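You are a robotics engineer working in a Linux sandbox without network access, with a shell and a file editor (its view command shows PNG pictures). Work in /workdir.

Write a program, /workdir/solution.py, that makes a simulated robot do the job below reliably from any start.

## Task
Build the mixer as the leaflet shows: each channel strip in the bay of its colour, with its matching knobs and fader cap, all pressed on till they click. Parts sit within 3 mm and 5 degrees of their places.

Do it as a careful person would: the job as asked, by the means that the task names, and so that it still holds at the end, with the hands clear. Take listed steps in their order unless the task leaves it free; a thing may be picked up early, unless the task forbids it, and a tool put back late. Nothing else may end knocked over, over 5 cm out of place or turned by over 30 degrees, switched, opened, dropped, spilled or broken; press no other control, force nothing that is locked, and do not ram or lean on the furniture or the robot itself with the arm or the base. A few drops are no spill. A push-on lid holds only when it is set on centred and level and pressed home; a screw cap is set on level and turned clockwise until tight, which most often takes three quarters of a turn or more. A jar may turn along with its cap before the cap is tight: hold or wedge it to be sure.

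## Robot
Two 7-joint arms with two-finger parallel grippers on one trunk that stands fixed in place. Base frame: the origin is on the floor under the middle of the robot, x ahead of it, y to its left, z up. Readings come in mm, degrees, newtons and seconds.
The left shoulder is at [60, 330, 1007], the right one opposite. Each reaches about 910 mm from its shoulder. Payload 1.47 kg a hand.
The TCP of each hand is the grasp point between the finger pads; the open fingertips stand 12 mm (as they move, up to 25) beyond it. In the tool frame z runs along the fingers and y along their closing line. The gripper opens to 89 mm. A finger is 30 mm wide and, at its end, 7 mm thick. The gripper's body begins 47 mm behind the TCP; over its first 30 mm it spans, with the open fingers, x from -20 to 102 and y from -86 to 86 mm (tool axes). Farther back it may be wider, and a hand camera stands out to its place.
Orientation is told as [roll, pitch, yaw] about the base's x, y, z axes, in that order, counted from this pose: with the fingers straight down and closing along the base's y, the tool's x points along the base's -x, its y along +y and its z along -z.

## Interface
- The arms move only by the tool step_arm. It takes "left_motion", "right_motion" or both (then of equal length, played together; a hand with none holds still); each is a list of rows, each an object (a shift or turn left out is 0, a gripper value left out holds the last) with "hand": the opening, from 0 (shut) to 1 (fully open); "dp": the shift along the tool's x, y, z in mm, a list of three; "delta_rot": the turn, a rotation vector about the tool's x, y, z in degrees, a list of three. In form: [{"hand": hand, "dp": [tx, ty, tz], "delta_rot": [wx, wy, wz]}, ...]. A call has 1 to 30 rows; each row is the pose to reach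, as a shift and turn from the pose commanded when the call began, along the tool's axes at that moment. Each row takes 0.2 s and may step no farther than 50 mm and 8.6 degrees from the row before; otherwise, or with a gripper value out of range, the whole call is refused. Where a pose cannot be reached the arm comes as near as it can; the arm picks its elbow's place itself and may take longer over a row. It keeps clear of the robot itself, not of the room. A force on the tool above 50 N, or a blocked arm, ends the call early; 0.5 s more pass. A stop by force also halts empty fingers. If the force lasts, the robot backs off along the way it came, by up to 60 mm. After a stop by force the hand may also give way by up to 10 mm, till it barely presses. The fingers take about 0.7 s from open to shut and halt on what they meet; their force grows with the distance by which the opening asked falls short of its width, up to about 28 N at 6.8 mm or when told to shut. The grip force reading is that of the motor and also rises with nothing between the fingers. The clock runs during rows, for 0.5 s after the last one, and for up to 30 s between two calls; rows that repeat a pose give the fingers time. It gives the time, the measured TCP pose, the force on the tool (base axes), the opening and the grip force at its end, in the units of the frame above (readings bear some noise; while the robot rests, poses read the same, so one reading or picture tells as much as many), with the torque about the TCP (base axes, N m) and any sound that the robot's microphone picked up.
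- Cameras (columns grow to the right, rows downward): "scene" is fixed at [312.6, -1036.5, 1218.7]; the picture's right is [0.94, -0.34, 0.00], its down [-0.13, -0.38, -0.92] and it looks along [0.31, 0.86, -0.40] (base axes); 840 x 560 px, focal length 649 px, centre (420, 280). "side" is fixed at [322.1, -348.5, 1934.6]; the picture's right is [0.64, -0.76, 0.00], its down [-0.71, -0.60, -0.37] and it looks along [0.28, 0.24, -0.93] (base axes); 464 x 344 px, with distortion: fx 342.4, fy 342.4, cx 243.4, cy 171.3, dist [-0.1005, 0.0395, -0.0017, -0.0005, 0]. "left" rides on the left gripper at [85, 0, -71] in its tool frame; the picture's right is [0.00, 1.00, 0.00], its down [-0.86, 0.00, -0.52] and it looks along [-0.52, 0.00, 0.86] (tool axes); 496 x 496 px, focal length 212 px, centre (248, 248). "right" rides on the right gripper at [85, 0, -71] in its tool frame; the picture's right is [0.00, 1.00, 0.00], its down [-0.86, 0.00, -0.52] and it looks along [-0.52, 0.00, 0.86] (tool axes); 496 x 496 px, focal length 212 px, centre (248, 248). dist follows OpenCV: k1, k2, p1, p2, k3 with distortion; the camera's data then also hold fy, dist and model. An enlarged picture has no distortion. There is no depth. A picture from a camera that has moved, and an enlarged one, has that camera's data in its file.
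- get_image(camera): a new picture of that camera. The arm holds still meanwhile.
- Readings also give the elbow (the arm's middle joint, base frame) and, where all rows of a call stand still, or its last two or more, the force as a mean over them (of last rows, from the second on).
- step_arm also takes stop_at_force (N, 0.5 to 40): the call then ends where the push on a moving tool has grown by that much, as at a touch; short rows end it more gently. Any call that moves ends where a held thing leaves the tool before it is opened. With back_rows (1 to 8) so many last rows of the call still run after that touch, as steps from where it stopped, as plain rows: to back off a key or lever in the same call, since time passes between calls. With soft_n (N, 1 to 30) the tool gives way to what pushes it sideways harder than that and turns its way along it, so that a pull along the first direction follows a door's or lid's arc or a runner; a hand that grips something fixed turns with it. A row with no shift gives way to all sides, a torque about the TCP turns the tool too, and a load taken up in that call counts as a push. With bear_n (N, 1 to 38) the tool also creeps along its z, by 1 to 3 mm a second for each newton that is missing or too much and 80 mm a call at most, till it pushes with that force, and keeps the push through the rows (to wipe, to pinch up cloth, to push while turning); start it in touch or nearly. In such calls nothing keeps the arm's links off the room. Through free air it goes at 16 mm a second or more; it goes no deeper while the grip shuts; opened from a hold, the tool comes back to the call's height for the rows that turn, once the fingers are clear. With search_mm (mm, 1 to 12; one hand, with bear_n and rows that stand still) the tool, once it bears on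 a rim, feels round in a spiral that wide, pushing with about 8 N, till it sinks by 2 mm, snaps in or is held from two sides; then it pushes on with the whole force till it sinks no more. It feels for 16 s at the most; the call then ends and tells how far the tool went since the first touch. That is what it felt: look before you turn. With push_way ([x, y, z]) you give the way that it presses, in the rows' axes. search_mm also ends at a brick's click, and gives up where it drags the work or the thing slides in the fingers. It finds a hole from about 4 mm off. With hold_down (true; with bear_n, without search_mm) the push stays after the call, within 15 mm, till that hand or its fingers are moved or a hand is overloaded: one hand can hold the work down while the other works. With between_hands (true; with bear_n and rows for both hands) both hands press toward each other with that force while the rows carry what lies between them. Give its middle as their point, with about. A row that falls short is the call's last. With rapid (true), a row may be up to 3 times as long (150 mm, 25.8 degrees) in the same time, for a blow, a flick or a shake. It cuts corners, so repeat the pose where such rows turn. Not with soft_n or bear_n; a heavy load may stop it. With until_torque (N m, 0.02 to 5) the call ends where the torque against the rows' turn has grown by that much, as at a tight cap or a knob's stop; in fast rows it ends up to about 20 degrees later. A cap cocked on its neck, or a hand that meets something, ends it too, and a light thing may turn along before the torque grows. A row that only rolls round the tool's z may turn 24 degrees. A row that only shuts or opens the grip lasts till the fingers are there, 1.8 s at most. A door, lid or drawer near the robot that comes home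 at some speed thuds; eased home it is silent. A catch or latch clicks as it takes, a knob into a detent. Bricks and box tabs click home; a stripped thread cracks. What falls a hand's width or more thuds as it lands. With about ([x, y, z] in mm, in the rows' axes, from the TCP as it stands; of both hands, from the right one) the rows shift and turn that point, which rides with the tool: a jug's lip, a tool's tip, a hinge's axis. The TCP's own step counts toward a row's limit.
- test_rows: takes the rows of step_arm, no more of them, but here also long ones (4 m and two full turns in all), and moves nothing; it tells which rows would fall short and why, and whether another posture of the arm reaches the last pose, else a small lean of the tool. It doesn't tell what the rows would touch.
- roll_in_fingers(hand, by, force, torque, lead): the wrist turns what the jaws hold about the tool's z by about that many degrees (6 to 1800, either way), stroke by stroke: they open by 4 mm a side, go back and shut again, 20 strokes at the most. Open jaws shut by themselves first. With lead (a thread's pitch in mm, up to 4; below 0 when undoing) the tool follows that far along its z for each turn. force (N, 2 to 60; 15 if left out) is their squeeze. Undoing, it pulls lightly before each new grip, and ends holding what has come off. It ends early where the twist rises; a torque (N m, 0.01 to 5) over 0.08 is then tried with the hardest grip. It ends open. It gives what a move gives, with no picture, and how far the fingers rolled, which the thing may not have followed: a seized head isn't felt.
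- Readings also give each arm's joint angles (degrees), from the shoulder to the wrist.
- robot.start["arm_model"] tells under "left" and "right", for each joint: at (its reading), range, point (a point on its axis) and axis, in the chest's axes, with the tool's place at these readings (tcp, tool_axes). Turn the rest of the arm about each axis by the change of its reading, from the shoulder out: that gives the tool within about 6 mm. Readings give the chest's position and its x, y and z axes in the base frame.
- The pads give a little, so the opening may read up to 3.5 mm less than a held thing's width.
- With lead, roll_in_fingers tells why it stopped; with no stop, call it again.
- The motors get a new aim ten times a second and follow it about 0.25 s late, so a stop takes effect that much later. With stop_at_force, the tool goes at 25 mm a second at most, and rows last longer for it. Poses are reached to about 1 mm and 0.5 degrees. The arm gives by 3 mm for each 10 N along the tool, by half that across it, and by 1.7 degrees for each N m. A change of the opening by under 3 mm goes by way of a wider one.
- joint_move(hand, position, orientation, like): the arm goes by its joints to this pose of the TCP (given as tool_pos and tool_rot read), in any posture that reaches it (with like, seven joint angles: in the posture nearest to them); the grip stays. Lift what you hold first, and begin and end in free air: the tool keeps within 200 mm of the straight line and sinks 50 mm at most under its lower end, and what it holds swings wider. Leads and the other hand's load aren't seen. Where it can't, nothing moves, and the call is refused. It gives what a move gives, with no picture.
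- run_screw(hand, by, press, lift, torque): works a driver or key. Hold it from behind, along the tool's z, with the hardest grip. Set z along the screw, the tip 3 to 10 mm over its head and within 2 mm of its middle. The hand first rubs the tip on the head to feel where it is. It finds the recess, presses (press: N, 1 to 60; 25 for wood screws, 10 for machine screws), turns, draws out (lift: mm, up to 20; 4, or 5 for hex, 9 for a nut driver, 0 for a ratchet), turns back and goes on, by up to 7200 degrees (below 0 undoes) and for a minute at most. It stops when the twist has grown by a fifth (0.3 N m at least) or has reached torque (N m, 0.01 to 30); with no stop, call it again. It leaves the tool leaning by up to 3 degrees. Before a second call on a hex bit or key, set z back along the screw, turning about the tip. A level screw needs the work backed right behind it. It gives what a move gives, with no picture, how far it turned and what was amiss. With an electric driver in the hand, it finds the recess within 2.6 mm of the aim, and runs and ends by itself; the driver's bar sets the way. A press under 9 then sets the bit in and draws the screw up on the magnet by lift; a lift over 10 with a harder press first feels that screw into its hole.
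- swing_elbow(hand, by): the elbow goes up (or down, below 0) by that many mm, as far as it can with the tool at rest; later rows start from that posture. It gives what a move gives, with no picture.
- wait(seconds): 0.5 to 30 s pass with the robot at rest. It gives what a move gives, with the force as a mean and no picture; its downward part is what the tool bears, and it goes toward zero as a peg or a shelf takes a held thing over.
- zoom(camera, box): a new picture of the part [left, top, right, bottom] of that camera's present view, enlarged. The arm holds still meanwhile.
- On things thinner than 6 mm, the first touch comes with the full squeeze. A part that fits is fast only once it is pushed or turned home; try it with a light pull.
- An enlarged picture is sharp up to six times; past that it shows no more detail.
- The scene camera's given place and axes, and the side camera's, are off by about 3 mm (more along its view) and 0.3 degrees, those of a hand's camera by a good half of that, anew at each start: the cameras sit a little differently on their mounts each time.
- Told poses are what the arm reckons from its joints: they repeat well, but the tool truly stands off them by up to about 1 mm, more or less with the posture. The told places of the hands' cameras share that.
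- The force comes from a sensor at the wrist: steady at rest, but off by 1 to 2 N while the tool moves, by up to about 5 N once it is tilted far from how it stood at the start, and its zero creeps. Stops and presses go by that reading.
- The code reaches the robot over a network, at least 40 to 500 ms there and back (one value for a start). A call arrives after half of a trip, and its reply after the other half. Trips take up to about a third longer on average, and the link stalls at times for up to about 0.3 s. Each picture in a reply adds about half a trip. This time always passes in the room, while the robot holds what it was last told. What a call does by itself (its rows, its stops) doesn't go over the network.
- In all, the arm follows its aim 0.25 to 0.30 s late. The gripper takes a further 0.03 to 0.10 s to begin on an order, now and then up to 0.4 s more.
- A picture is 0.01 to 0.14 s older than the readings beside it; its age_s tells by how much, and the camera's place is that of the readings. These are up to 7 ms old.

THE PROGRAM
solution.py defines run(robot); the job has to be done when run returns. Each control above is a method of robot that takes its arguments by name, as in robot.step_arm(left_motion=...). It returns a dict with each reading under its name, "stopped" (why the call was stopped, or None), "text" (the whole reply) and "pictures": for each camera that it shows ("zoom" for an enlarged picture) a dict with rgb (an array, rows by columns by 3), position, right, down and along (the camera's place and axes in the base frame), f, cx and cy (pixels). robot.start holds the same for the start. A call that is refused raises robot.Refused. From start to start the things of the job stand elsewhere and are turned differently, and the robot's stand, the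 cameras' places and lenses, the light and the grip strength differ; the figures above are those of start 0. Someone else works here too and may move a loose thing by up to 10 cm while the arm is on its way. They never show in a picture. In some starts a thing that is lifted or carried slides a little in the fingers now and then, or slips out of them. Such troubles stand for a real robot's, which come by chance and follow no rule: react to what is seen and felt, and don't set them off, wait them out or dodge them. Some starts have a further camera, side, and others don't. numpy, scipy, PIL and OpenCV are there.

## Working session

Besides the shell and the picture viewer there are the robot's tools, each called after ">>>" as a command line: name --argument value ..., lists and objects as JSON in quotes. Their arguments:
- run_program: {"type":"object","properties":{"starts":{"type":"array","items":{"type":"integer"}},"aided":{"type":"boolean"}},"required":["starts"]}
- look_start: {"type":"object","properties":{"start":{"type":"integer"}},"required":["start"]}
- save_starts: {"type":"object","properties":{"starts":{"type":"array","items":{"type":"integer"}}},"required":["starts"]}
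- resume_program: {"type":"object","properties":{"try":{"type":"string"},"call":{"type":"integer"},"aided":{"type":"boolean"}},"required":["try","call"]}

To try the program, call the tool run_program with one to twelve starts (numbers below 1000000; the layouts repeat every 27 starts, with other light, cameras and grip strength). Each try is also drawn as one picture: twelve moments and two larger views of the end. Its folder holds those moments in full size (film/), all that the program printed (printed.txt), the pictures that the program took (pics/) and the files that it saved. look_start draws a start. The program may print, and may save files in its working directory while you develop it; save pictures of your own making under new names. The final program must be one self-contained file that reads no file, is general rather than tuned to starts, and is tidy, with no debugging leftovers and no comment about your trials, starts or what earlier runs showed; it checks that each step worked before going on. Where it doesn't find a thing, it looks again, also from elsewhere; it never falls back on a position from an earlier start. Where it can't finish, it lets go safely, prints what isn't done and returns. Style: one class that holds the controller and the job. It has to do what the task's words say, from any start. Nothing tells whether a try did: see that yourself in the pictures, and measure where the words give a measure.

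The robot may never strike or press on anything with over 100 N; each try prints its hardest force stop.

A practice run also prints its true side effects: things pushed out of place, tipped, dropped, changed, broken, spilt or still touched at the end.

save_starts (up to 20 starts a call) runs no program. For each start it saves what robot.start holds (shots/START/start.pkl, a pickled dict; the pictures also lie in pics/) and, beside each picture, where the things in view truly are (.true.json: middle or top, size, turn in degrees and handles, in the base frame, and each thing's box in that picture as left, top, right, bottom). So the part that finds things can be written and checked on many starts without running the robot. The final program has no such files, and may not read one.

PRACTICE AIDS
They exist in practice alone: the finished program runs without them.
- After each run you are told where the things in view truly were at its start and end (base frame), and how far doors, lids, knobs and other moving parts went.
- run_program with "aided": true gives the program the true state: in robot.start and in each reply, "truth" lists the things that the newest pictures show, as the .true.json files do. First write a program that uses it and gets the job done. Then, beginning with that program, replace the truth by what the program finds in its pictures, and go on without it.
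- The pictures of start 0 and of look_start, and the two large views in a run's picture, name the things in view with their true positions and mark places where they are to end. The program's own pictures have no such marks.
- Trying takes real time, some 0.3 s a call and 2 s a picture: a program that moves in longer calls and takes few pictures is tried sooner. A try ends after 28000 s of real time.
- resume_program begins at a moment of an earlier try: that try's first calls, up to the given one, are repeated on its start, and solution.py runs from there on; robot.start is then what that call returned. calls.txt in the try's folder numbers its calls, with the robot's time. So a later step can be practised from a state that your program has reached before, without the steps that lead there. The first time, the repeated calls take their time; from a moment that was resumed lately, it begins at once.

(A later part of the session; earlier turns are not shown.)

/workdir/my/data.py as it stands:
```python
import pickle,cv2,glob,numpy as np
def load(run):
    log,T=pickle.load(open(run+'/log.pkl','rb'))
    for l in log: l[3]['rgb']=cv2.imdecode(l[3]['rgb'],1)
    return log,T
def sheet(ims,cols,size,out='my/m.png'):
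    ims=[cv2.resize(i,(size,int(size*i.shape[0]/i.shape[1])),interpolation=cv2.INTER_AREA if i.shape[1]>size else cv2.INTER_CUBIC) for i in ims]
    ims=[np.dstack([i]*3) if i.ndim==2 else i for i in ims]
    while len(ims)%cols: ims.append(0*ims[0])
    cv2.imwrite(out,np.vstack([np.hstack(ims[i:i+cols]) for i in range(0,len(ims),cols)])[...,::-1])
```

>>> run_program --starts '[28,57,85,113,7,35,65,94,129,22,50,80]' --aided true

```text
start 28: the program ran to its end; ended at 98 s after 101 calls; force stops 0; side effects: none; picture: runs/011_start28/film.png
truly, at the start (base frame, mm): channel strip middle [690.0, 147.0, 793.0], turned -92.0 degrees; mixer knob middle [758.0, -263.0, 768.0], turned -92.0 degrees; mixer knob middle [631.0, -159.0, 768.0], turned 111.0 degrees; fader cap middle [598.0, -430.0, 771.0], turned 80.0 degrees; channel strip middle [635.0, 367.0, 793.0], turned 77.0 degrees; mixer knob middle [799.0, -527.0, 768.0], turned -174.0 degrees; mixer knob middle [628.0, -486.0, 776.0], turned -147.0 degrees; fader cap middle [646.0, -640.0, 766.0], turned -121.0 degrees; channel strip middle [708.0, 70.0, 793.0], turned 97.0 degrees; mixer knob middle [702.0, -619.0, 768.0], turned -61.0 degrees; mixer knob middle [696.0, -520.0, 776.0], turned 119.0 degrees; fader cap middle [583.0, -590.0, 766.0], turned 147.0 degrees; channel strip middle [695.0, 273.0, 793.0], turned -92.0 degrees; mixer knob middle [572.0, -530.0, 768.0], turned 145.0 degrees; mixer knob middle [692.0, -344.0, 776.0], turned -57.0 degrees; fader cap middle [605.0, -19.0, 766.0], turned 130.0 degrees
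truly, at the end (base frame, mm): channel strip middle [690.0, 147.0, 793.0], turned -92.0 degrees; mixer knob middle [758.0, -263.0, 768.0], turned -92.0 degrees; mixer knob middle [631.0, -159.0, 768.0], turned 111.0 degrees; fader cap middle [598.0, -430.0, 771.0], turned 80.0 degrees; channel strip middle [635.0, 367.0, 793.0], turned 77.0 degrees; mixer knob middle [799.0, -527.0, 768.0], turned -174.0 degrees; mixer knob middle [628.0, -486.0, 776.0], turned -147.0 degrees; fader cap middle [646.0, -640.0, 766.0], turned -121.0 degrees; channel strip middle [708.0, 70.0, 793.0], turned 97.0 degrees; mixer knob middle [702.0, -619.0, 768.0], turned -61.0 degrees; mixer knob middle [696.0, -520.0, 776.0], turned 119.0 degrees; fader cap middle [583.0, -590.0, 766.0], turned 147.0 degrees; channel strip middle [695.0, 273.0, 793.0], turned -92.0 degrees; mixer knob middle [572.0, -530.0, 768.0], turned 145.0 degrees; mixer knob middle [692.0, -344.0, 776.0], turned -57.0 degrees; fader cap middle [605.0, -19.0, 766.0], turned 130.0 degrees
repose right [  33.4   -9.2    6.1  104.3    0.9   84.7 -140.5] [-13. -27.  -5. 145.  13.  33. -27.] 1006
repose left [  47.1  -31.7  -34.1  130.8  -17.6   76.9 -158.7] [-13. -27.  -5. 144.  13.  34. -27.] 999
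every row is in reach
test every row is in reach strain 3.2633454444444445
repose right [-40.1 -30.3  78.8 130.4  45.4  30.9 -18.7] [ 20.  -6.  -1. 133.  15.  22. -24.] 961
16

start 57: the program ran to its end; ended at 87 s after 98 calls; force stops 0; side effects: none; picture: runs/011_start57/film.png
truly, at the start (base frame, mm): channel strip middle [638.0, 196.0, 793.0], turned -88.0 degrees; mixer knob middle [568.0, -150.0, 768.0], turned -109.0 degrees; mixer knob middle [579.0, -437.0, 776.0], turned -82.0 degrees; fader cap middle [518.0, -531.0, 766.0], turned 1.0 degrees; channel strip middle [689.0, 462.0, 790.0], turned 17.0 degrees; mixer knob middle [752.0, -323.0, 768.0], turned -90.0 degrees; mixer knob middle [762.0, -202.0, 768.0], turned 86.0 degrees; fader cap middle [653.0, -480.0, 774.0], turned -105.0 degrees; channel strip middle [569.0, 71.0, 791.0], turned 25.0 degrees; mixer knob middle [618.0, -191.0, 768.0], turned 128.0 degrees; mixer knob middle [743.0, -406.0, 768.0], turned -115.0 degrees; fader cap middle [697.0, -251.0, 774.0], turned 153.0 degrees; channel strip middle [634.0, 322.0, 793.0], turned -88.0 degrees; mixer knob middle [704.0, -302.0, 776.0], turned -84.0 degrees; mixer knob middle [562.0, -48.0, 768.0], turned 70.0 degrees; fader cap middle [659.0, -325.0, 774.0], turned 140.0 degrees
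truly, at the end (base frame, mm): channel strip middle [638.0, 196.0, 793.0], turned -88.0 degrees; mixer knob middle [568.0, -150.0, 768.0], turned -109.0 degrees; mixer knob middle [579.0, -437.0, 776.0], turned -82.0 degrees; fader cap middle [518.0, -531.0, 766.0], turned 1.0 degrees; channel strip middle [689.0, 462.0, 790.0], turned 17.0 degrees; mixer knob middle [752.0, -323.0, 768.0], turned -90.0 degrees; mixer knob middle [762.0, -202.0, 768.0], turned 86.0 degrees; fader cap middle [653.0, -480.0, 774.0], turned -105.0 degrees; channel strip middle [569.0, 71.0, 791.0], turned 25.0 degrees; mixer knob middle [618.0, -191.0, 768.0], turned 128.0 degrees; mixer knob middle [743.0, -406.0, 768.0], turned -115.0 degrees; fader cap middle [697.0, -251.0, 774.0], turned 153.0 degrees; channel strip middle [634.0, 322.0, 793.0], turned -88.0 degrees; mixer knob middle [704.0, -302.0, 776.0], turned -84.0 degrees; mixer knob middle [562.0, -48.0, 768.0], turned 70.0 degrees; fader cap middle [659.0, -325.0, 774.0], turned 140.0 degrees
repose right [  26.1    9.4   14.7   81.5   -2.4   89.4 -139.4] [-13. -27.  -5. 145.  13.  33. -28.] 1005
repose left [-58.9 -21.4  37.  110.2  12.7  87.3 155.6] [-13. -27.  -5. 145.  13.  34. -27.] 1007
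every row is in reach
OFF (np.float64(2.2801998121070572), np.float64(0.22552464607255696)) right_elbow: [-25.9, -314.2, 1291.9]
left joints allow a turn about the tool's z of: [140.0, -200.0]
chest position: [-0.0, 0.2, 1007.0]
chest axes: [[1.0, 0.0, 0.0], [0.0, 1.0, 0.0], [0.0, 0.0, 1.0]]
OFF (np.float64(2.504816376947828), np.float64(0.25974211012085985)) right_elbow: [65.0, -290.0, 1302.2]
right joints allow a turn about the tool's z of: [210.0, -220.0]
chest position: [-0.0, 0.2, 1007.0]
chest axes: [[1.0, 0.0, 0.0], [0.0, 1.0, 0.0], [0.0, 0.0, 1.0]]
16

start 85: the program ran to its end; ended at 88 s after 98 calls; force stops 0; side effects: none; picture: runs/011_start85/film.png
truly, at the start (base frame, mm): channel strip middle [563.0, 55.0, 785.0], turned 40.0 degrees; mixer knob middle [703.0, -148.0, 768.0], turned -75.0 degrees; mixer knob middle [519.0, -251.0, 768.0], turned 156.0 degrees; fader cap middle [558.0, -419.0, 774.0], turned -162.0 degrees; channel strip middle [660.0, 564.0, 785.0], turned -90.0 degrees; mixer knob middle [734.0, -465.0, 768.0], turned -117.0 degrees; mixer knob middle [640.0, -493.0, 768.0], turned -53.0 degrees; fader cap middle [593.0, -72.0, 766.0], turned -26.0 degrees; channel strip middle [673.0, 215.0, 793.0], turned 101.0 degrees; mixer knob middle [642.0, -321.0, 776.0], turned -14.0 degrees; mixer knob middle [615.0, -265.0, 776.0], turned -80.0 degrees; fader cap middle [529.0, -199.0, 766.0], turned -50.0 degrees; channel strip middle [598.0, 438.0, 793.0], turned 77.0 degrees; mixer knob middle [578.0, -479.0, 768.0], turned -153.0 degrees; mixer knob middle [606.0, -124.0, 768.0], turned 124.0 degrees; fader cap middle [735.0, -378.0, 772.0], turned -59.0 degrees
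truly, at the end (base frame, mm): channel strip middle [563.0, 55.0, 785.0], turned 40.0 degrees; mixer knob middle [703.0, -148.0, 768.0], turned -75.0 degrees; mixer knob middle [519.0, -251.0, 768.0], turned 156.0 degrees; fader cap middle [558.0, -419.0, 774.0], turned -162.0 degrees; channel strip middle [660.0, 564.0, 785.0], turned -90.0 degrees; mixer knob middle [734.0, -465.0, 768.0], turned -117.0 degrees; mixer knob middle [640.0, -493.0, 768.0], turned -53.0 degrees; fader cap middle [593.0, -72.0, 766.0], turned -26.0 degrees; channel strip middle [673.0, 215.0, 793.0], turned 101.0 degrees; mixer knob middle [642.0, -321.0, 776.0], turned -14.0 degrees; mixer knob middle [615.0, -265.0, 776.0], turned -80.0 degrees; fader cap middle [529.0, -199.0, 766.0], turned -50.0 degrees; channel strip middle [598.0, 438.0, 793.0], turned 77.0 degrees; mixer knob middle [578.0, -479.0, 768.0], turned -153.0 degrees; mixer knob middle [606.0, -124.0, 768.0], turned 124.0 degrees; fader cap middle [735.0, -378.0, 772.0], turned -59.0 degrees
repose right [  25.6    7.3   13.8   99.6   -1.9   73.3 -140.2] [-14. -27.  -5. 144.  13.  33. -28.] 1000
repose left [-67.6 -19.2  37.9 114.2  11.8  81.4 146.9] [-13. -27.  -5. 145.  13.  34. -27.] 1007
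every row is in reach
16

start 113: the program ran to its end; ended at 91 s after 98 calls; force stops 0; side effects: none; picture: runs/011_start113/film.png
truly, at the start (base frame, mm): channel strip middle [642.0, 212.0, 793.0], turned -90.0 degrees; mixer knob middle [529.0, -290.0, 768.0], turned 162.0 degrees; mixer knob middle [608.0, -437.0, 776.0], turned 161.0 degrees; fader cap middle [875.0, -475.0, 766.0], turned -59.0 degrees; channel strip middle [657.0, 453.0, 789.0], turned 88.0 degrees; mixer knob middle [635.0, -517.0, 768.0], turned -56.0 degrees; mixer knob middle [723.0, -528.0, 768.0], turned 163.0 degrees; fader cap middle [829.0, -473.0, 766.0], turned -153.0 degrees; channel strip middle [748.0, 137.0, 792.0], turned -104.0 degrees; mixer knob middle [596.0, -294.0, 776.0], turned 73.0 degrees; mixer knob middle [574.0, -564.0, 768.0], turned -122.0 degrees; fader cap middle [505.0, -372.0, 766.0], turned -1.0 degrees; channel strip middle [642.0, 338.0, 793.0], turned -90.0 degrees; mixer knob middle [537.0, -465.0, 768.0], turned 83.0 degrees; mixer knob middle [539.0, -136.0, 768.0], turned 167.0 degrees; fader cap middle [572.0, -46.0, 766.0], turned 116.0 degrees
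truly, at the end (base frame, mm): channel strip middle [642.0, 212.0, 793.0], turned -90.0 degrees; mixer knob middle [529.0, -290.0, 768.0], turned 162.0 degrees; mixer knob middle [608.0, -437.0, 776.0], turned 161.0 degrees; fader cap middle [875.0, -475.0, 766.0], turned -59.0 degrees; channel strip middle [657.0, 453.0, 789.0], turned 88.0 degrees; mixer knob middle [635.0, -517.0, 768.0], turned -56.0 degrees; mixer knob middle [723.0, -528.0, 768.0], turned 163.0 degrees; fader cap middle [829.0, -473.0, 766.0], turned -153.0 degrees; channel strip middle [748.0, 137.0, 792.0], turned -104.0 degrees; mixer knob middle [596.0, -294.0, 776.0], turned 73.0 degrees; mixer knob middle [574.0, -564.0, 768.0], turned -122.0 degrees; fader cap middle [505.0, -372.0, 766.0], turned -1.0 degrees; channel strip middle [642.0, 338.0, 793.0], turned -90.0 degrees; mixer knob middle [537.0, -465.0, 768.0], turned 83.0 degrees; mixer knob middle [539.0, -136.0, 768.0], turned 167.0 degrees; fader cap middle [572.0, -46.0, 766.0], turned 116.0 degrees
repose right [ 2.920e+01  1.800e+00  5.400e+00  9.140e+01 -1.000e-01  8.670e+01
 -1.454e+02] [-13. -27.  -5. 144.  13.  33. -28.] 1006
repose left [  78.1  -47.2  -51.4  119.7  -35.1   93.6 -144.7] [-13. -27.  -5. 145.  13.  34. -27.] 1007
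every row is in reach
OFF (np.float64(2.0305334492507665), np.float64(0.44831317899988105)) 
right_elbow: [40.7, -288.0, 1300.9]
right joints allow a turn about the tool's z of: [210.0, -230.0]
chest position: [0.1, 0.1, 1007.1]
chest axes: [[1.0, 0.0, 0.0], [0.0, 1.0, 0.0], [0.0, 0.0, 1.0]]
16

start 7: the program ran to its end; ended at 106 s after 104 calls; force stops 0; side effects: none; picture: runs/011_start7/film.png
truly, at the start (base frame, mm): channel strip middle [790.0, 175.0, 793.0], turned -85.0 degrees; mixer knob middle [628.0, -164.0, 768.0], turned 9.0 degrees; mixer knob middle [644.0, -112.0, 768.0], turned -95.0 degrees; fader cap middle [701.0, -476.0, 774.0], turned -75.0 degrees; channel strip middle [630.0, 461.0, 790.0], turned -126.0 degrees; mixer knob middle [760.0, -223.0, 768.0], turned -93.0 degrees; mixer knob middle [591.0, -377.0, 768.0], turned -97.0 degrees; fader cap middle [652.0, -216.0, 766.0], turned 99.0 degrees; channel strip middle [627.0, 12.0, 785.0], turned -162.0 degrees; mixer knob middle [722.0, -206.0, 768.0], turned 14.0 degrees; mixer knob middle [590.0, -104.0, 768.0], turned -103.0 degrees; fader cap middle [590.0, -463.0, 767.0], turned -22.0 degrees; channel strip middle [692.0, 338.0, 793.0], turned -90.0 degrees; mixer knob middle [579.0, -275.0, 768.0], turned 168.0 degrees; mixer knob middle [689.0, -539.0, 768.0], turned 14.0 degrees; fader cap middle [793.0, -294.0, 766.0], turned 61.0 degrees
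truly, at the end (base frame, mm): channel strip middle [790.0, 175.0, 793.0], turned -85.0 degrees; mixer knob middle [628.0, -164.0, 768.0], turned 9.0 degrees; mixer knob middle [644.0, -112.0, 768.0], turned -95.0 degrees; fader cap middle [701.0, -476.0, 774.0], turned -75.0 degrees; channel strip middle [630.0, 461.0, 790.0], turned -126.0 degrees; mixer knob middle [760.0, -223.0, 768.0], turned -93.0 degrees; mixer knob middle [591.0, -377.0, 768.0], turned -97.0 degrees; fader cap middle [652.0, -216.0, 766.0], turned 99.0 degrees; channel strip middle [627.0, 12.0, 785.0], turned -162.0 degrees; mixer knob middle [722.0, -206.0, 768.0], turned 14.0 degrees; mixer knob middle [590.0, -104.0, 768.0], turned -103.0 degrees; fader cap middle [590.0, -463.0, 767.0], turned -22.0 degrees; channel strip middle [692.0, 338.0, 793.0], turned -90.0 degrees; mixer knob middle [579.0, -275.0, 768.0], turned 168.0 degrees; mixer knob middle [689.0, -539.0, 768.0], turned 14.0 degrees; fader cap middle [793.0, -294.0, 766.0], turned 61.0 degrees
[-11.  -5.  -1. 133.  15.  23. -24.] 772
repose left [ 102.2   49.7 -109.4  136.5   65.2   45.   -30.9] [-11.  -5.  -1. 133.  15.  23. -24.] 772
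repose left [ 102.2   49.7 -109.4  136.5   65.2   45.   -30.9] [-11.  -5.  -1. 133.  15.  23. -24.] 772
repose left [ 102.2   49.7 -109.4  136.5   65.2   45.   -30.9] [-11.  -5.  -1. 133.  15.  23. -24.] 772
repose left [ 102.2   49.7 -109.4  136.5   65.2   45.   -30.9] [-11.  -5.  -1. 133.  15.  23. -24.] 772
repose left [ 102.2   49.7 -109.4  136.5   65.2   45.   -30.9] [-11.  -5.  -1. 133.  15.  23. -24.] 772
repose left [ 102.2   49.7 -109.4  136.5   65.2   45.   -30.9] [-11.  -5.  -1. 133.  15.  23. -24.] 772
test every row is in reach strain 2.922073589086127
repose left [  81.4   32.2 -101.7  127.7   63.5   42.6  -55.9] [ 10.  -5.   1. 133. -15.  23.  24.] 831
repose left [  81.4   32.2 -101.7  127.7   63.5   42.6  -55.9] [ 10.  -5.   1. 133. -15.  23.  24.] 831
repose left [  81.4   32.2 -101.7  127.7   63.5   42.6  -55.9] [ 10.  -5.   1. 133. -15.  23.  24.] 831
repose left [  81.4   32.2 -101.7  127.7   63.5   42.6  -55.9] [ 10.  -5.   1. 133. -15.  23.  24.] 831
repose left [  81.4   32.2 -101.7  127.7   63.5   42.6  -55.9] [ 10.  -5.   1. 133. -15.  23.  24.] 831
repose left [  81.4   32.2 -101.7  127.7   63.5   42.6  -55.9] [ 10.  -5.   1. 133. -15.  23.  24.] 831
repose left [  81.4   32.2 -101.7  127.7   63.5   42.6  -55.9] [ 10.  -5.   1. 133. -15.  23.  24.] 831
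test every row is in reach strain 2.8462737836949374
repose left [ 102.7   46.4 -100.9  127.6   64.3   43.6  -30.4] [-13. -27.  -5. 145.  13.  34. -27.] 797
repose left [ 102.7   46.4 -100.9  127.6   64.3   43.6  -30.4] [-13. -27.  -5. 145.  13.  34. -27.] 797
repose left [ 102.7   46.4 -100.9  127.6   64.3   43.6  -30.4] [-13. -27.  -5. 145.  13.  34. -27.] 797
repose left [ 102.7   46.4 -100.9  127.6   64.3   43.6  -30.4] [-13. -27.  -5. 145.  13.  34. -27.] 797
repose left [ 102.7   46.4 -100.9  127.6   64.3   43.6  -30.4] [-13. -27.  -5. 145.  13.  34. -27.] 797
repose left [ 102.7   46.4 -100.9  127.6   64.3   43.6  -30.4] [-13. -27.  -5. 145.  13.  34. -27.] 797
repose left [ 102.7   46.4 -100.9  127.6   64.3   43.6  -30.4] [-13. -27.  -5. 145.  13.  34. -27.] 797
OFF (np.float64(2.2994156274693816), np.float64(0.19803275619559355)) 
right_elbow: [64.1, -284.1, 1301.1]
right joints allow a turn about the tool's z of: [210.0, -220.0]
chest position: [0.1, 0.0, 1007.2]
chest axes: [[1.0, 0.0, 0.0], [0.0, 1.0, 0.0], [0.0, 0.0, 1.0]]
16

start 35: the program ran to its end; ended at 101 s after 101 calls; force stops 0; side effects: none; picture: runs/011_start35/film.png
truly, at the start (base frame, mm): channel strip middle [689.0, 202.0, 793.0], turned -93.0 degrees; mixer knob middle [584.0, -492.0, 768.0], turned 108.0 degrees; mixer knob middle [679.0, -594.0, 768.0], turned -94.0 degrees; fader cap middle [768.0, -511.0, 771.0], turned -18.0 degrees; channel strip middle [689.0, 511.0, 785.0], turned 69.0 degrees; mixer knob middle [607.0, -205.0, 768.0], turned 19.0 degrees; mixer knob middle [806.0, -486.0, 768.0], turned 82.0 degrees; fader cap middle [717.0, -263.0, 774.0], turned -39.0 degrees; channel strip middle [631.0, 135.0, 793.0], turned 94.0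 degrees; mixer knob middle [649.0, -523.0, 768.0], turned 133.0 degrees; mixer knob middle [575.0, -401.0, 768.0], turned 122.0 degrees; fader cap middle [584.0, -359.0, 766.0], turned 133.0 degrees; channel strip middle [696.0, 328.0, 793.0], turned -93.0 degrees; mixer knob middle [687.0, -203.0, 768.0], turned 37.0 degrees; mixer knob middle [588.0, -237.0, 768.0], turned -125.0 degrees; fader cap middle [608.0, -62.0, 766.0], turned 72.0 degrees
truly, at the end (base frame, mm): channel strip middle [689.0, 202.0, 793.0], turned -93.0 degrees; mixer knob middle [584.0, -492.0, 768.0], turned 108.0 degrees; mixer knob middle [679.0, -594.0, 768.0], turned -94.0 degrees; fader cap middle [768.0, -511.0, 771.0], turned -18.0 degrees; channel strip middle [689.0, 511.0, 785.0], turned 69.0 degrees; mixer knob middle [607.0, -205.0, 768.0], turned 19.0 degrees; mixer knob middle [806.0, -486.0, 768.0], turned 82.0 degrees; fader cap middle [717.0, -263.0, 774.0], turned -39.0 degrees; channel strip middle [631.0, 135.0, 793.0], turned 94.0 degrees; mixer knob middle [649.0, -523.0, 768.0], turned 133.0 degrees; mixer knob middle [575.0, -401.0, 768.0], turned 122.0 degrees; fader cap middle [584.0, -359.0, 766.0], turned 133.0 degrees; channel strip middle [696.0, 328.0, 793.0], turned -93.0 degrees; mixer knob middle [687.0, -203.0, 768.0], turned 37.0 degrees; mixer knob middle [588.0, -237.0, 768.0], turned -125.0 degrees; fader cap middle [608.0, -62.0, 766.0], turned 72.0 degrees
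repose right [  27.1    9.1   13.5   84.3   -2.1   86.8 -139.4] [-13. -27.  -5. 144.  13.  33. -28.] 1006
repose left [-35.9 -29.4  19.8 129.6   9.8  78.5 159.6] [-13. -27.  -5. 145.  13.  34. -27.] 999
every row is in reach
OFF (np.float64(2.2670572110073994), np.float64(0.30317467292421296)) right_elbow: [-23.0, -311.1, 1292.0]
left joints allow a turn about the tool's z of: [140.0, -200.0]
chest position: [0.1, -0.1, 1007.0]
chest axes: [[1.0, 0.0, 0.0], [0.0, 1.0, 0.0], [0.0, 0.0, 1.0]]
test every row is in reach strain 3.8294393563445093
repose right [-56.6 -17.1  78.4 130.5  24.3  23.9  -5.3] [  1.  -3.  -1. 131.  15.  23. -24.] 961
16

start 65: the program ran to its end; ended at 92 s after 98 calls; force stops 0; side effects: none; picture: runs/011_start65/film.png
truly, at the start (base frame, mm): channel strip middle [679.0, 173.0, 793.0], turned 82.0 degrees; mixer knob middle [818.0, -200.0, 768.0], turned 61.0 degrees; mixer knob middle [574.0, -238.0, 768.0], turned 129.0 degrees; fader cap middle [611.0, -548.0, 766.0], turned 64.0 degrees; channel strip middle [652.0, 488.0, 789.0], turned 11.0 degrees; mixer knob middle [710.0, -529.0, 768.0], turned 139.0 degrees; mixer knob middle [690.0, -610.0, 768.0], turned 96.0 degrees; fader cap middle [756.0, -396.0, 774.0], turned 148.0 degrees; channel strip middle [638.0, -10.0, 785.0], turned -10.0 degrees; mixer knob middle [673.0, -521.0, 768.0], turned -6.0 degrees; mixer knob middle [576.0, -153.0, 768.0], turned -31.0 degrees; fader cap middle [587.0, -402.0, 766.0], turned 84.0 degrees; channel strip middle [677.0, 340.0, 793.0], turned -90.0 degrees; mixer knob middle [581.0, -283.0, 768.0], turned 7.0 degrees; mixer knob middle [644.0, -204.0, 768.0], turned 65.0 degrees; fader cap middle [771.0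, -522.0, 766.0], turned -145.0 degrees
truly, at the end (base frame, mm): channel strip middle [679.0, 173.0, 793.0], turned 82.0 degrees; mixer knob middle [818.0, -200.0, 768.0], turned 61.0 degrees; mixer knob middle [574.0, -238.0, 768.0], turned 129.0 degrees; fader cap middle [611.0, -548.0, 766.0], turned 64.0 degrees; channel strip middle [652.0, 488.0, 789.0], turned 11.0 degrees; mixer knob middle [710.0, -529.0, 768.0], turned 139.0 degrees; mixer knob middle [690.0, -610.0, 768.0], turned 96.0 degrees; fader cap middle [756.0, -396.0, 774.0], turned 148.0 degrees; channel strip middle [638.0, -10.0, 785.0], turned -10.0 degrees; mixer knob middle [673.0, -521.0, 768.0], turned -6.0 degrees; mixer knob middle [576.0, -153.0, 768.0], turned -31.0 degrees; fader cap middle [587.0, -402.0, 766.0], turned 84.0 degrees; channel strip middle [677.0, 340.0, 793.0], turned -90.0 degrees; mixer knob middle [581.0, -283.0, 768.0], turned 7.0 degrees; mixer knob middle [644.0, -204.0, 768.0], turned 65.0 degrees; fader cap middle [771.0, -522.0, 766.0], turned -145.0 degrees
repose right [  23.5    4.9   13.7   87.4   -1.2   87.8 -142.8] [-13. -27.  -5. 145.  13.  33. -27.] 1005
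repose left [  64.6  -42.5  -34.2  119.4  -22.5   97.2 -145. ] [-13. -27.  -5. 144.  13.  34. -27.] 1007
every row is in reach
16

start 94: the program ran to its end; ended at 94 s after 98 calls; force stops 0; side effects: none; picture: runs/011_start94/film.png
truly, at the start (base frame, mm): channel strip middle [633.0, 156.0, 793.0], turned -87.0 degrees; mixer knob middle [797.0, -541.0, 768.0], turned -1.0 degrees; mixer knob middle [529.0, -448.0, 768.0], turned -32.0 degrees; fader cap middle [573.0, -258.0, 766.0], turned 109.0 degrees; channel strip middle [635.0, 418.0, 790.0], turned -132.0 degrees; mixer knob middle [706.0, -384.0, 776.0], turned -11.0 degrees; mixer knob middle [542.0, -640.0, 768.0], turned -28.0 degrees; fader cap middle [609.0, -316.0, 774.0], turned 32.0 degrees; channel strip middle [594.0, -18.0, 785.0], turned -11.0 degrees; mixer knob middle [596.0, -513.0, 776.0], turned 33.0 degrees; mixer knob middle [557.0, -131.0, 768.0], turned 130.0 degrees; fader cap middle [536.0, -196.0, 766.0], turned -74.0 degrees; channel strip middle [627.0, 282.0, 793.0], turned -87.0 degrees; mixer knob middle [634.0, -263.0, 768.0], turned -164.0 degrees; mixer knob middle [650.0, -566.0, 768.0], turned 175.0 degrees; fader cap middle [525.0, -594.0, 766.0], turned 7.0 degrees
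truly, at the end (base frame, mm): channel strip middle [633.0, 156.0, 793.0], turned -87.0 degrees; mixer knob middle [797.0, -541.0, 768.0], turned -1.0 degrees; mixer knob middle [529.0, -448.0, 768.0], turned -32.0 degrees; fader cap middle [573.0, -258.0, 766.0], turned 109.0 degrees; channel strip middle [635.0, 418.0, 790.0], turned -132.0 degrees; mixer knob middle [706.0, -384.0, 776.0], turned -11.0 degrees; mixer knob middle [542.0, -640.0, 768.0], turned -28.0 degrees; fader cap middle [609.0, -316.0, 774.0], turned 32.0 degrees; channel strip middle [594.0, -18.0, 785.0], turned -11.0 degrees; mixer knob middle [596.0, -513.0, 776.0], turned 33.0 degrees; mixer knob middle [557.0, -131.0, 768.0], turned 130.0 degrees; fader cap middle [536.0, -196.0, 766.0], turned -74.0 degrees; channel strip middle [627.0, 282.0, 793.0], turned -87.0 degrees; mixer knob middle [634.0, -263.0, 768.0], turned -164.0 degrees; mixer knob middle [650.0, -566.0, 768.0], turned 175.0 degrees; fader cap middle [525.0, -594.0, 766.0], turned 7.0 degrees
repose right [  45.   -15.4   -7.   112.5   -1.9   82.9 -141.8] [-13. -27.  -5. 145.  13.  33. -27.] 1006
repose left [  88.9  -61.6  -38.5  118.2  -36.4  112.4 -127.5] [-13. -27.  -5. 144.  13.  34. -27.] 1007
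every row is in reach
OFF (np.float64(2.3633828042925162), np.float64(0.3308911633782818)) right_elbow: [-25.9, -317.1, 1291.9]
left joints allow a turn about the tool's z of: [210.0, -240.0]
chest position: [0.1, -0.0, 1007.0]
chest axes: [[1.0, 0.0, 0.0], [0.0, 1.0, 0.0], [0.0, 0.0, 1.0]]
16

start 129: the program ran to its end; ended at 106 s after 98 calls; force stops 0; side effects: none; picture: runs/011_start129/film.png
truly, at the start (base frame, mm): channel strip middle [690.0, 566.0, 785.0], turned 107.0 degrees; mixer knob middle [582.0, -279.0, 768.0], turned 66.0 degrees; mixer knob middle [739.0, -321.0, 776.0], turned -64.0 degrees; fader cap middle [658.0, -479.0, 766.0], turned 118.0 degrees; channel strip middle [692.0, 451.0, 793.0], turned -90.0 degrees; mixer knob middle [650.0, -215.0, 776.0], turned 28.0 degrees; mixer knob middle [579.0, -364.0, 768.0], turned 35.0 degrees; fader cap middle [587.0, -109.0, 766.0], turned -66.0 degrees; channel strip middle [692.0, 199.0, 793.0], turned -90.0 degrees; mixer knob middle [584.0, -324.0, 768.0], turned -90.0 degrees; mixer knob middle [809.0, -147.0, 768.0], turned -95.0 degrees; fader cap middle [641.0, -298.0, 774.0], turned 82.0 degrees; channel strip middle [737.0, 328.0, 793.0], turned 52.0 degrees; mixer knob middle [759.0, -155.0, 768.0], turned 96.0 degrees; mixer knob middle [922.0, -409.0, 768.0], turned 169.0 degrees; fader cap middle [588.0, -449.0, 766.0], turned -69.0 degrees
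truly, at the end (base frame, mm): channel strip middle [690.0, 566.0, 785.0], turned 107.0 degrees; mixer knob middle [582.0, -279.0, 768.0], turned 66.0 degrees; mixer knob middle [739.0, -321.0, 776.0], turned -64.0 degrees; fader cap middle [658.0, -479.0, 766.0], turned 118.0 degrees; channel strip middle [692.0, 451.0, 793.0], turned -90.0 degrees; mixer knob middle [650.0, -215.0, 776.0], turned 28.0 degrees; mixer knob middle [579.0, -364.0, 768.0], turned 35.0 degrees; fader cap middle [587.0, -109.0, 766.0], turned -66.0 degrees; channel strip middle [692.0, 199.0, 793.0], turned -90.0 degrees; mixer knob middle [584.0, -324.0, 768.0], turned -90.0 degrees; mixer knob middle [809.0, -147.0, 768.0], turned -95.0 degrees; fader cap middle [641.0, -298.0, 774.0], turned 82.0 degrees; channel strip middle [737.0, 328.0, 793.0], turned 52.0 degrees; mixer knob middle [759.0, -155.0, 768.0], turned 96.0 degrees; mixer knob middle [922.0, -409.0, 768.0], turned 169.0 degrees; fader cap middle [588.0, -449.0, 766.0], turned -69.0 degrees
repose right [  37.6   14.     6.3   90.2   -1.5   75.8 -135.9] [-13. -27.  -5. 144.  13.  33. -27.] 1006
repose left [-61.  -22.1  28.8 111.8  10.5  87.8 145.6] [-13. -27.  -5. 144.  13.  34. -27.] 1007
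every row is in reach
OFF (np.float64(2.4313096016369804), np.float64(0.3599865880848239)) right_elbow: [-24.0, -314.9, 1292.0]
left joints allow a turn about the tool's z of: [140.0, -200.0]
chest position: [0.1, -0.0, 1006.8]
chest axes: [[1.0, 0.0, 0.0], [0.0, 1.0, 0.0], [0.0, 0.0, 1.0]]
16

start 22: the program ran to its end; ended at 118 s after 101 calls; force stops 0; side effects: none; picture: runs/011_start22/film.png
truly, at the start (base frame, mm): channel strip middle [612.0, 203.0, 793.0], turned -89.0 degrees; mixer knob middle [543.0, -211.0, 768.0], turned -20.0 degrees; mixer knob middle [637.0, -335.0, 776.0], turned -79.0 degrees; fader cap middle [601.0, -244.0, 772.0], turned -29.0 degrees; channel strip middle [638.0, 461.0, 790.0], turned -48.0 degrees; mixer knob middle [713.0, -399.0, 776.0], turned 154.0 degrees; mixer knob middle [678.0, -499.0, 776.0], turned 140.0 degrees; fader cap middle [508.0, -359.0, 766.0], turned 110.0 degrees; channel strip middle [525.0, 43.0, 789.0], turned -177.0 degrees; mixer knob middle [603.0, -37.0, 768.0], turned 169.0 degrees; mixer knob middle [614.0, -100.0, 768.0], turned 23.0 degrees; fader cap middle [648.0, -575.0, 766.0], turned -56.0 degrees; channel strip middle [610.0, 329.0, 793.0], turned -89.0 degrees; mixer knob middle [603.0, -150.0, 768.0], turned 105.0 degrees; mixer knob middle [530.0, -415.0, 768.0], turned -51.0 degrees; fader cap middle [592.0, 19.0, 766.0], turned -82.0 degrees
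truly, at the end (base frame, mm): channel strip middle [612.0, 203.0, 793.0], turned -89.0 degrees; mixer knob middle [543.0, -211.0, 768.0], turned -20.0 degrees; mixer knob middle [637.0, -335.0, 776.0], turned -79.0 degrees; fader cap middle [601.0, -244.0, 772.0], turned -29.0 degrees; channel strip middle [638.0, 461.0, 790.0], turned -48.0 degrees; mixer knob middle [713.0, -399.0, 776.0], turned 154.0 degrees; mixer knob middle [678.0, -499.0, 776.0], turned 140.0 degrees; fader cap middle [508.0, -359.0, 766.0], turned 110.0 degrees; channel strip middle [525.0, 43.0, 789.0], turned -177.0 degrees; mixer knob middle [603.0, -37.0, 768.0], turned 169.0 degrees; mixer knob middle [614.0, -100.0, 768.0], turned 23.0 degrees; fader cap middle [648.0, -575.0, 766.0], turned -56.0 degrees; channel strip middle [610.0, 329.0, 793.0], turned -89.0 degrees; mixer knob middle [603.0, -150.0, 768.0], turned 105.0 degrees; mixer knob middle [530.0, -415.0, 768.0], turned -51.0 degrees; fader cap middle [592.0, 19.0, 766.0], turned -82.0 degrees
repose right [  28.3    9.4   12.6   84.5   -2.    86.2 -139.1] [-13. -27.  -5. 145.  13.  33. -27.] 1005
repose left [-41.5 -29.5  23.8 121.2  11.5  86.3 158.8] [-13. -27.  -5. 145.  13.  34. -27.] 1007
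every row is in reach
test every row is in reach strain 3.8806383011176853
repose right [-27.7 -14.   72.2 132.   15.7  22.5   1.5] [ 23.  -4.  -1. 132.  15.  23. -24.] 960
16

start 50: the program ran to its end; ended at 87 s after 98 calls; force stops 0; side effects: none; picture: runs/011_start50/film.png
truly, at the start (base frame, mm): channel strip middle [673.0, 212.0, 793.0], turned -88.0 degrees; mixer knob middle [791.0, -287.0, 768.0], turned 8.0 degrees; mixer knob middle [564.0, -331.0, 768.0], turned 65.0 degrees; fader cap middle [622.0, -436.0, 774.0], turned 1.0 degrees; channel strip middle [710.0, 485.0, 785.0], turned 64.0 degrees; mixer knob middle [586.0, -196.0, 768.0], turned 81.0 degrees; mixer knob middle [730.0, -292.0, 776.0], turned 54.0 degrees; fader cap middle [786.0, -446.0, 771.0], turned 98.0 degrees; channel strip middle [614.0, 3.0, 785.0], turned -166.0 degrees; mixer knob middle [747.0, -212.0, 768.0], turned -49.0 degrees; mixer knob middle [797.0, -501.0, 768.0], turned -94.0 degrees; fader cap middle [637.0, -114.0, 766.0], turned -64.0 degrees; channel strip middle [584.0, 395.0, 793.0], turned 10.0 degrees; mixer knob middle [693.0, -540.0, 768.0], turned -12.0 degrees; mixer knob middle [683.0, -603.0, 768.0], turned -101.0 degrees; fader cap middle [693.0, -351.0, 774.0], turned -76.0 degrees
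truly, at the end (base frame, mm): channel strip middle [673.0, 212.0, 793.0], turned -88.0 degrees; mixer knob middle [791.0, -287.0, 768.0], turned 8.0 degrees; mixer knob middle [564.0, -331.0, 768.0], turned 65.0 degrees; fader cap middle [622.0, -436.0, 774.0], turned 1.0 degrees; channel strip middle [710.0, 485.0, 785.0], turned 64.0 degrees; mixer knob middle [586.0, -196.0, 768.0], turned 81.0 degrees; mixer knob middle [730.0, -292.0, 776.0], turned 54.0 degrees; fader cap middle [786.0, -446.0, 771.0], turned 98.0 degrees; channel strip middle [614.0, 3.0, 785.0], turned -166.0 degrees; mixer knob middle [747.0, -212.0, 768.0], turned -49.0 degrees; mixer knob middle [797.0, -501.0, 768.0], turned -94.0 degrees; fader cap middle [637.0, -114.0, 766.0], turned -64.0 degrees; channel strip middle [584.0, 395.0, 793.0], turned 10.0 degrees; mixer knob middle [693.0, -540.0, 768.0], turned -12.0 degrees; mixer knob middle [683.0, -603.0, 768.0], turned -101.0 degrees; fader cap middle [693.0, -351.0, 774.0], turned -76.0 degrees
repose right [  25.     6.5   13.7   88.8   -1.6   84.9 -141.2] [-13. -27.  -5. 145.  13.  33. -28.] 1005
repose left [  64.6  -42.5  -34.1  119.2  -22.5   97.2 -145. ] [-13. -27.  -5. 145.  13.  34. -27.] 1006
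every row is in reach
OFF (np.float64(2.102486208897637), np.float64(0.41825078734023363)) ight_elbow: [223.0, -343.2, 1256.1]
right joints allow a turn about the tool's z of: [210.0, -230.0]
chest position: [0.1, -0.2, 1007.1]
chest axes: [[1.0, 0.0, 0.0], [0.0, 1.0, 0.0], [0.0, 0.0, 1.0]]
OFF (np.float64(2.5604681578778297), np.float64(0.4240686162060151)) ight_elbow: [-23.1, -179.0, 1249.9]
right joints allow a turn about the tool's z of: [210.0, -220.0]
chest position: [0.1, -0.2, 1007.1]
chest axes: [[1.0, 0.0, 0.0], [0.0, 1.0, 0.0], [0.0, 0.0, 1.0]]
16

start 80: the program ran to its end; ended at 141 s after 101 calls; force stops 0; side effects: none; picture: runs/011_start80/film.png
truly, at the start (base frame, mm): channel strip middle [620.0, 207.0, 793.0], turned -96.0 degrees; mixer knob middle [611.0, -66.0, 768.0], turned 23.0 degrees; mixer knob middle [619.0, -257.0, 776.0], turned -21.0 degrees; fader cap middle [552.0, -42.0, 766.0], turned 149.0 degrees; channel strip middle [706.0, 432.0, 792.0], turned -52.0 degrees; mixer knob middle [547.0, -449.0, 768.0], turned -79.0 degrees; mixer knob middle [537.0, -357.0, 768.0], turned -177.0 degrees; fader cap middle [585.0, -233.0, 771.0], turned 175.0 degrees; channel strip middle [613.0, 144.0, 793.0], turned -96.0 degrees; mixer knob middle [731.0, -227.0, 768.0], turned -3.0 degrees; mixer knob middle [772.0, -323.0, 768.0], turned -165.0 degrees; fader cap middle [666.0, -592.0, 766.0], turned -96.0 degrees; channel strip middle [634.0, 332.0, 793.0], turned -96.0 degrees; mixer knob middle [629.0, -381.0, 776.0], turned 101.0 degrees; mixer knob middle [711.0, -523.0, 768.0], turned -21.0 degrees; fader cap middle [541.0, -160.0, 766.0], turned 19.0 degrees
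truly, at the end (base frame, mm): channel strip middle [620.0, 207.0, 793.0], turned -96.0 degrees; mixer knob middle [611.0, -66.0, 768.0], turned 23.0 degrees; mixer knob middle [619.0, -257.0, 776.0], turned -21.0 degrees; fader cap middle [552.0, -42.0, 766.0], turned 149.0 degrees; channel strip middle [706.0, 432.0, 792.0], turned -52.0 degrees; mixer knob middle [547.0, -449.0, 768.0], turned -79.0 degrees; mixer knob middle [537.0, -357.0, 768.0], turned -177.0 degrees; fader cap middle [585.0, -233.0, 771.0], turned 175.0 degrees; channel strip middle [613.0, 144.0, 793.0], turned -96.0 degrees; mixer knob middle [731.0, -227.0, 768.0], turned -3.0 degrees; mixer knob middle [772.0, -323.0, 768.0], turned -165.0 degrees; fader cap middle [666.0, -592.0, 766.0], turned -96.0 degrees; channel strip middle [634.0, 332.0, 793.0], turned -96.0 degrees; mixer knob middle [629.0, -381.0, 776.0], turned 101.0 degrees; mixer knob middle [711.0, -523.0, 768.0], turned -21.0 degrees; fader cap middle [541.0, -160.0, 766.0], turned 19.0 degrees
repose right [  27.7    7.    11.5   90.5   -1.4   82.6 -140.7] [-13. -27.  -5. 144.  13.  33. -27.] 1007
repose left [-39.  -24.6  20.4 115.    8.3  88.3 159.5] [-13. -27.  -5. 144.  13.  34. -27.] 1008
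every row is in reach
test every row is in reach strain 2.9616640111768575
repose right [-29.3 -20.9  66.9 135.3  27.3  24.8  -6.7] [ 16.  -8.  -2. 136.  15.  22. -25.] 960
16
```

```bash
cd /workdir && python3 -c "
import sys; sys.path.insert(0,'my')
from data import *
ims=[]
for r in sorted(glob.glob('runs/011*')):
    L,T=load(r)
    s=[l for l in L if l[0]=='survey']
    ims+= [s[2][3]['rgb'][:400],s[8][3]['rgb'][:400]]
sheet(ims[:12],4,496,'my/m.png'); sheet(ims[12:],4,496,'my/m2.png')
print(sorted(glob.glob('runs/011*')))
"
```

```text
['runs/011_start113', 'runs/011_start129', 'runs/011_start22', 'runs/011_start28', 'runs/011_start35', 'runs/011_start50', 'runs/011_start57', 'runs/011_start65', 'runs/011_start7', 'runs/011_start80', 'runs/011_start85', 'runs/011_start94']
```

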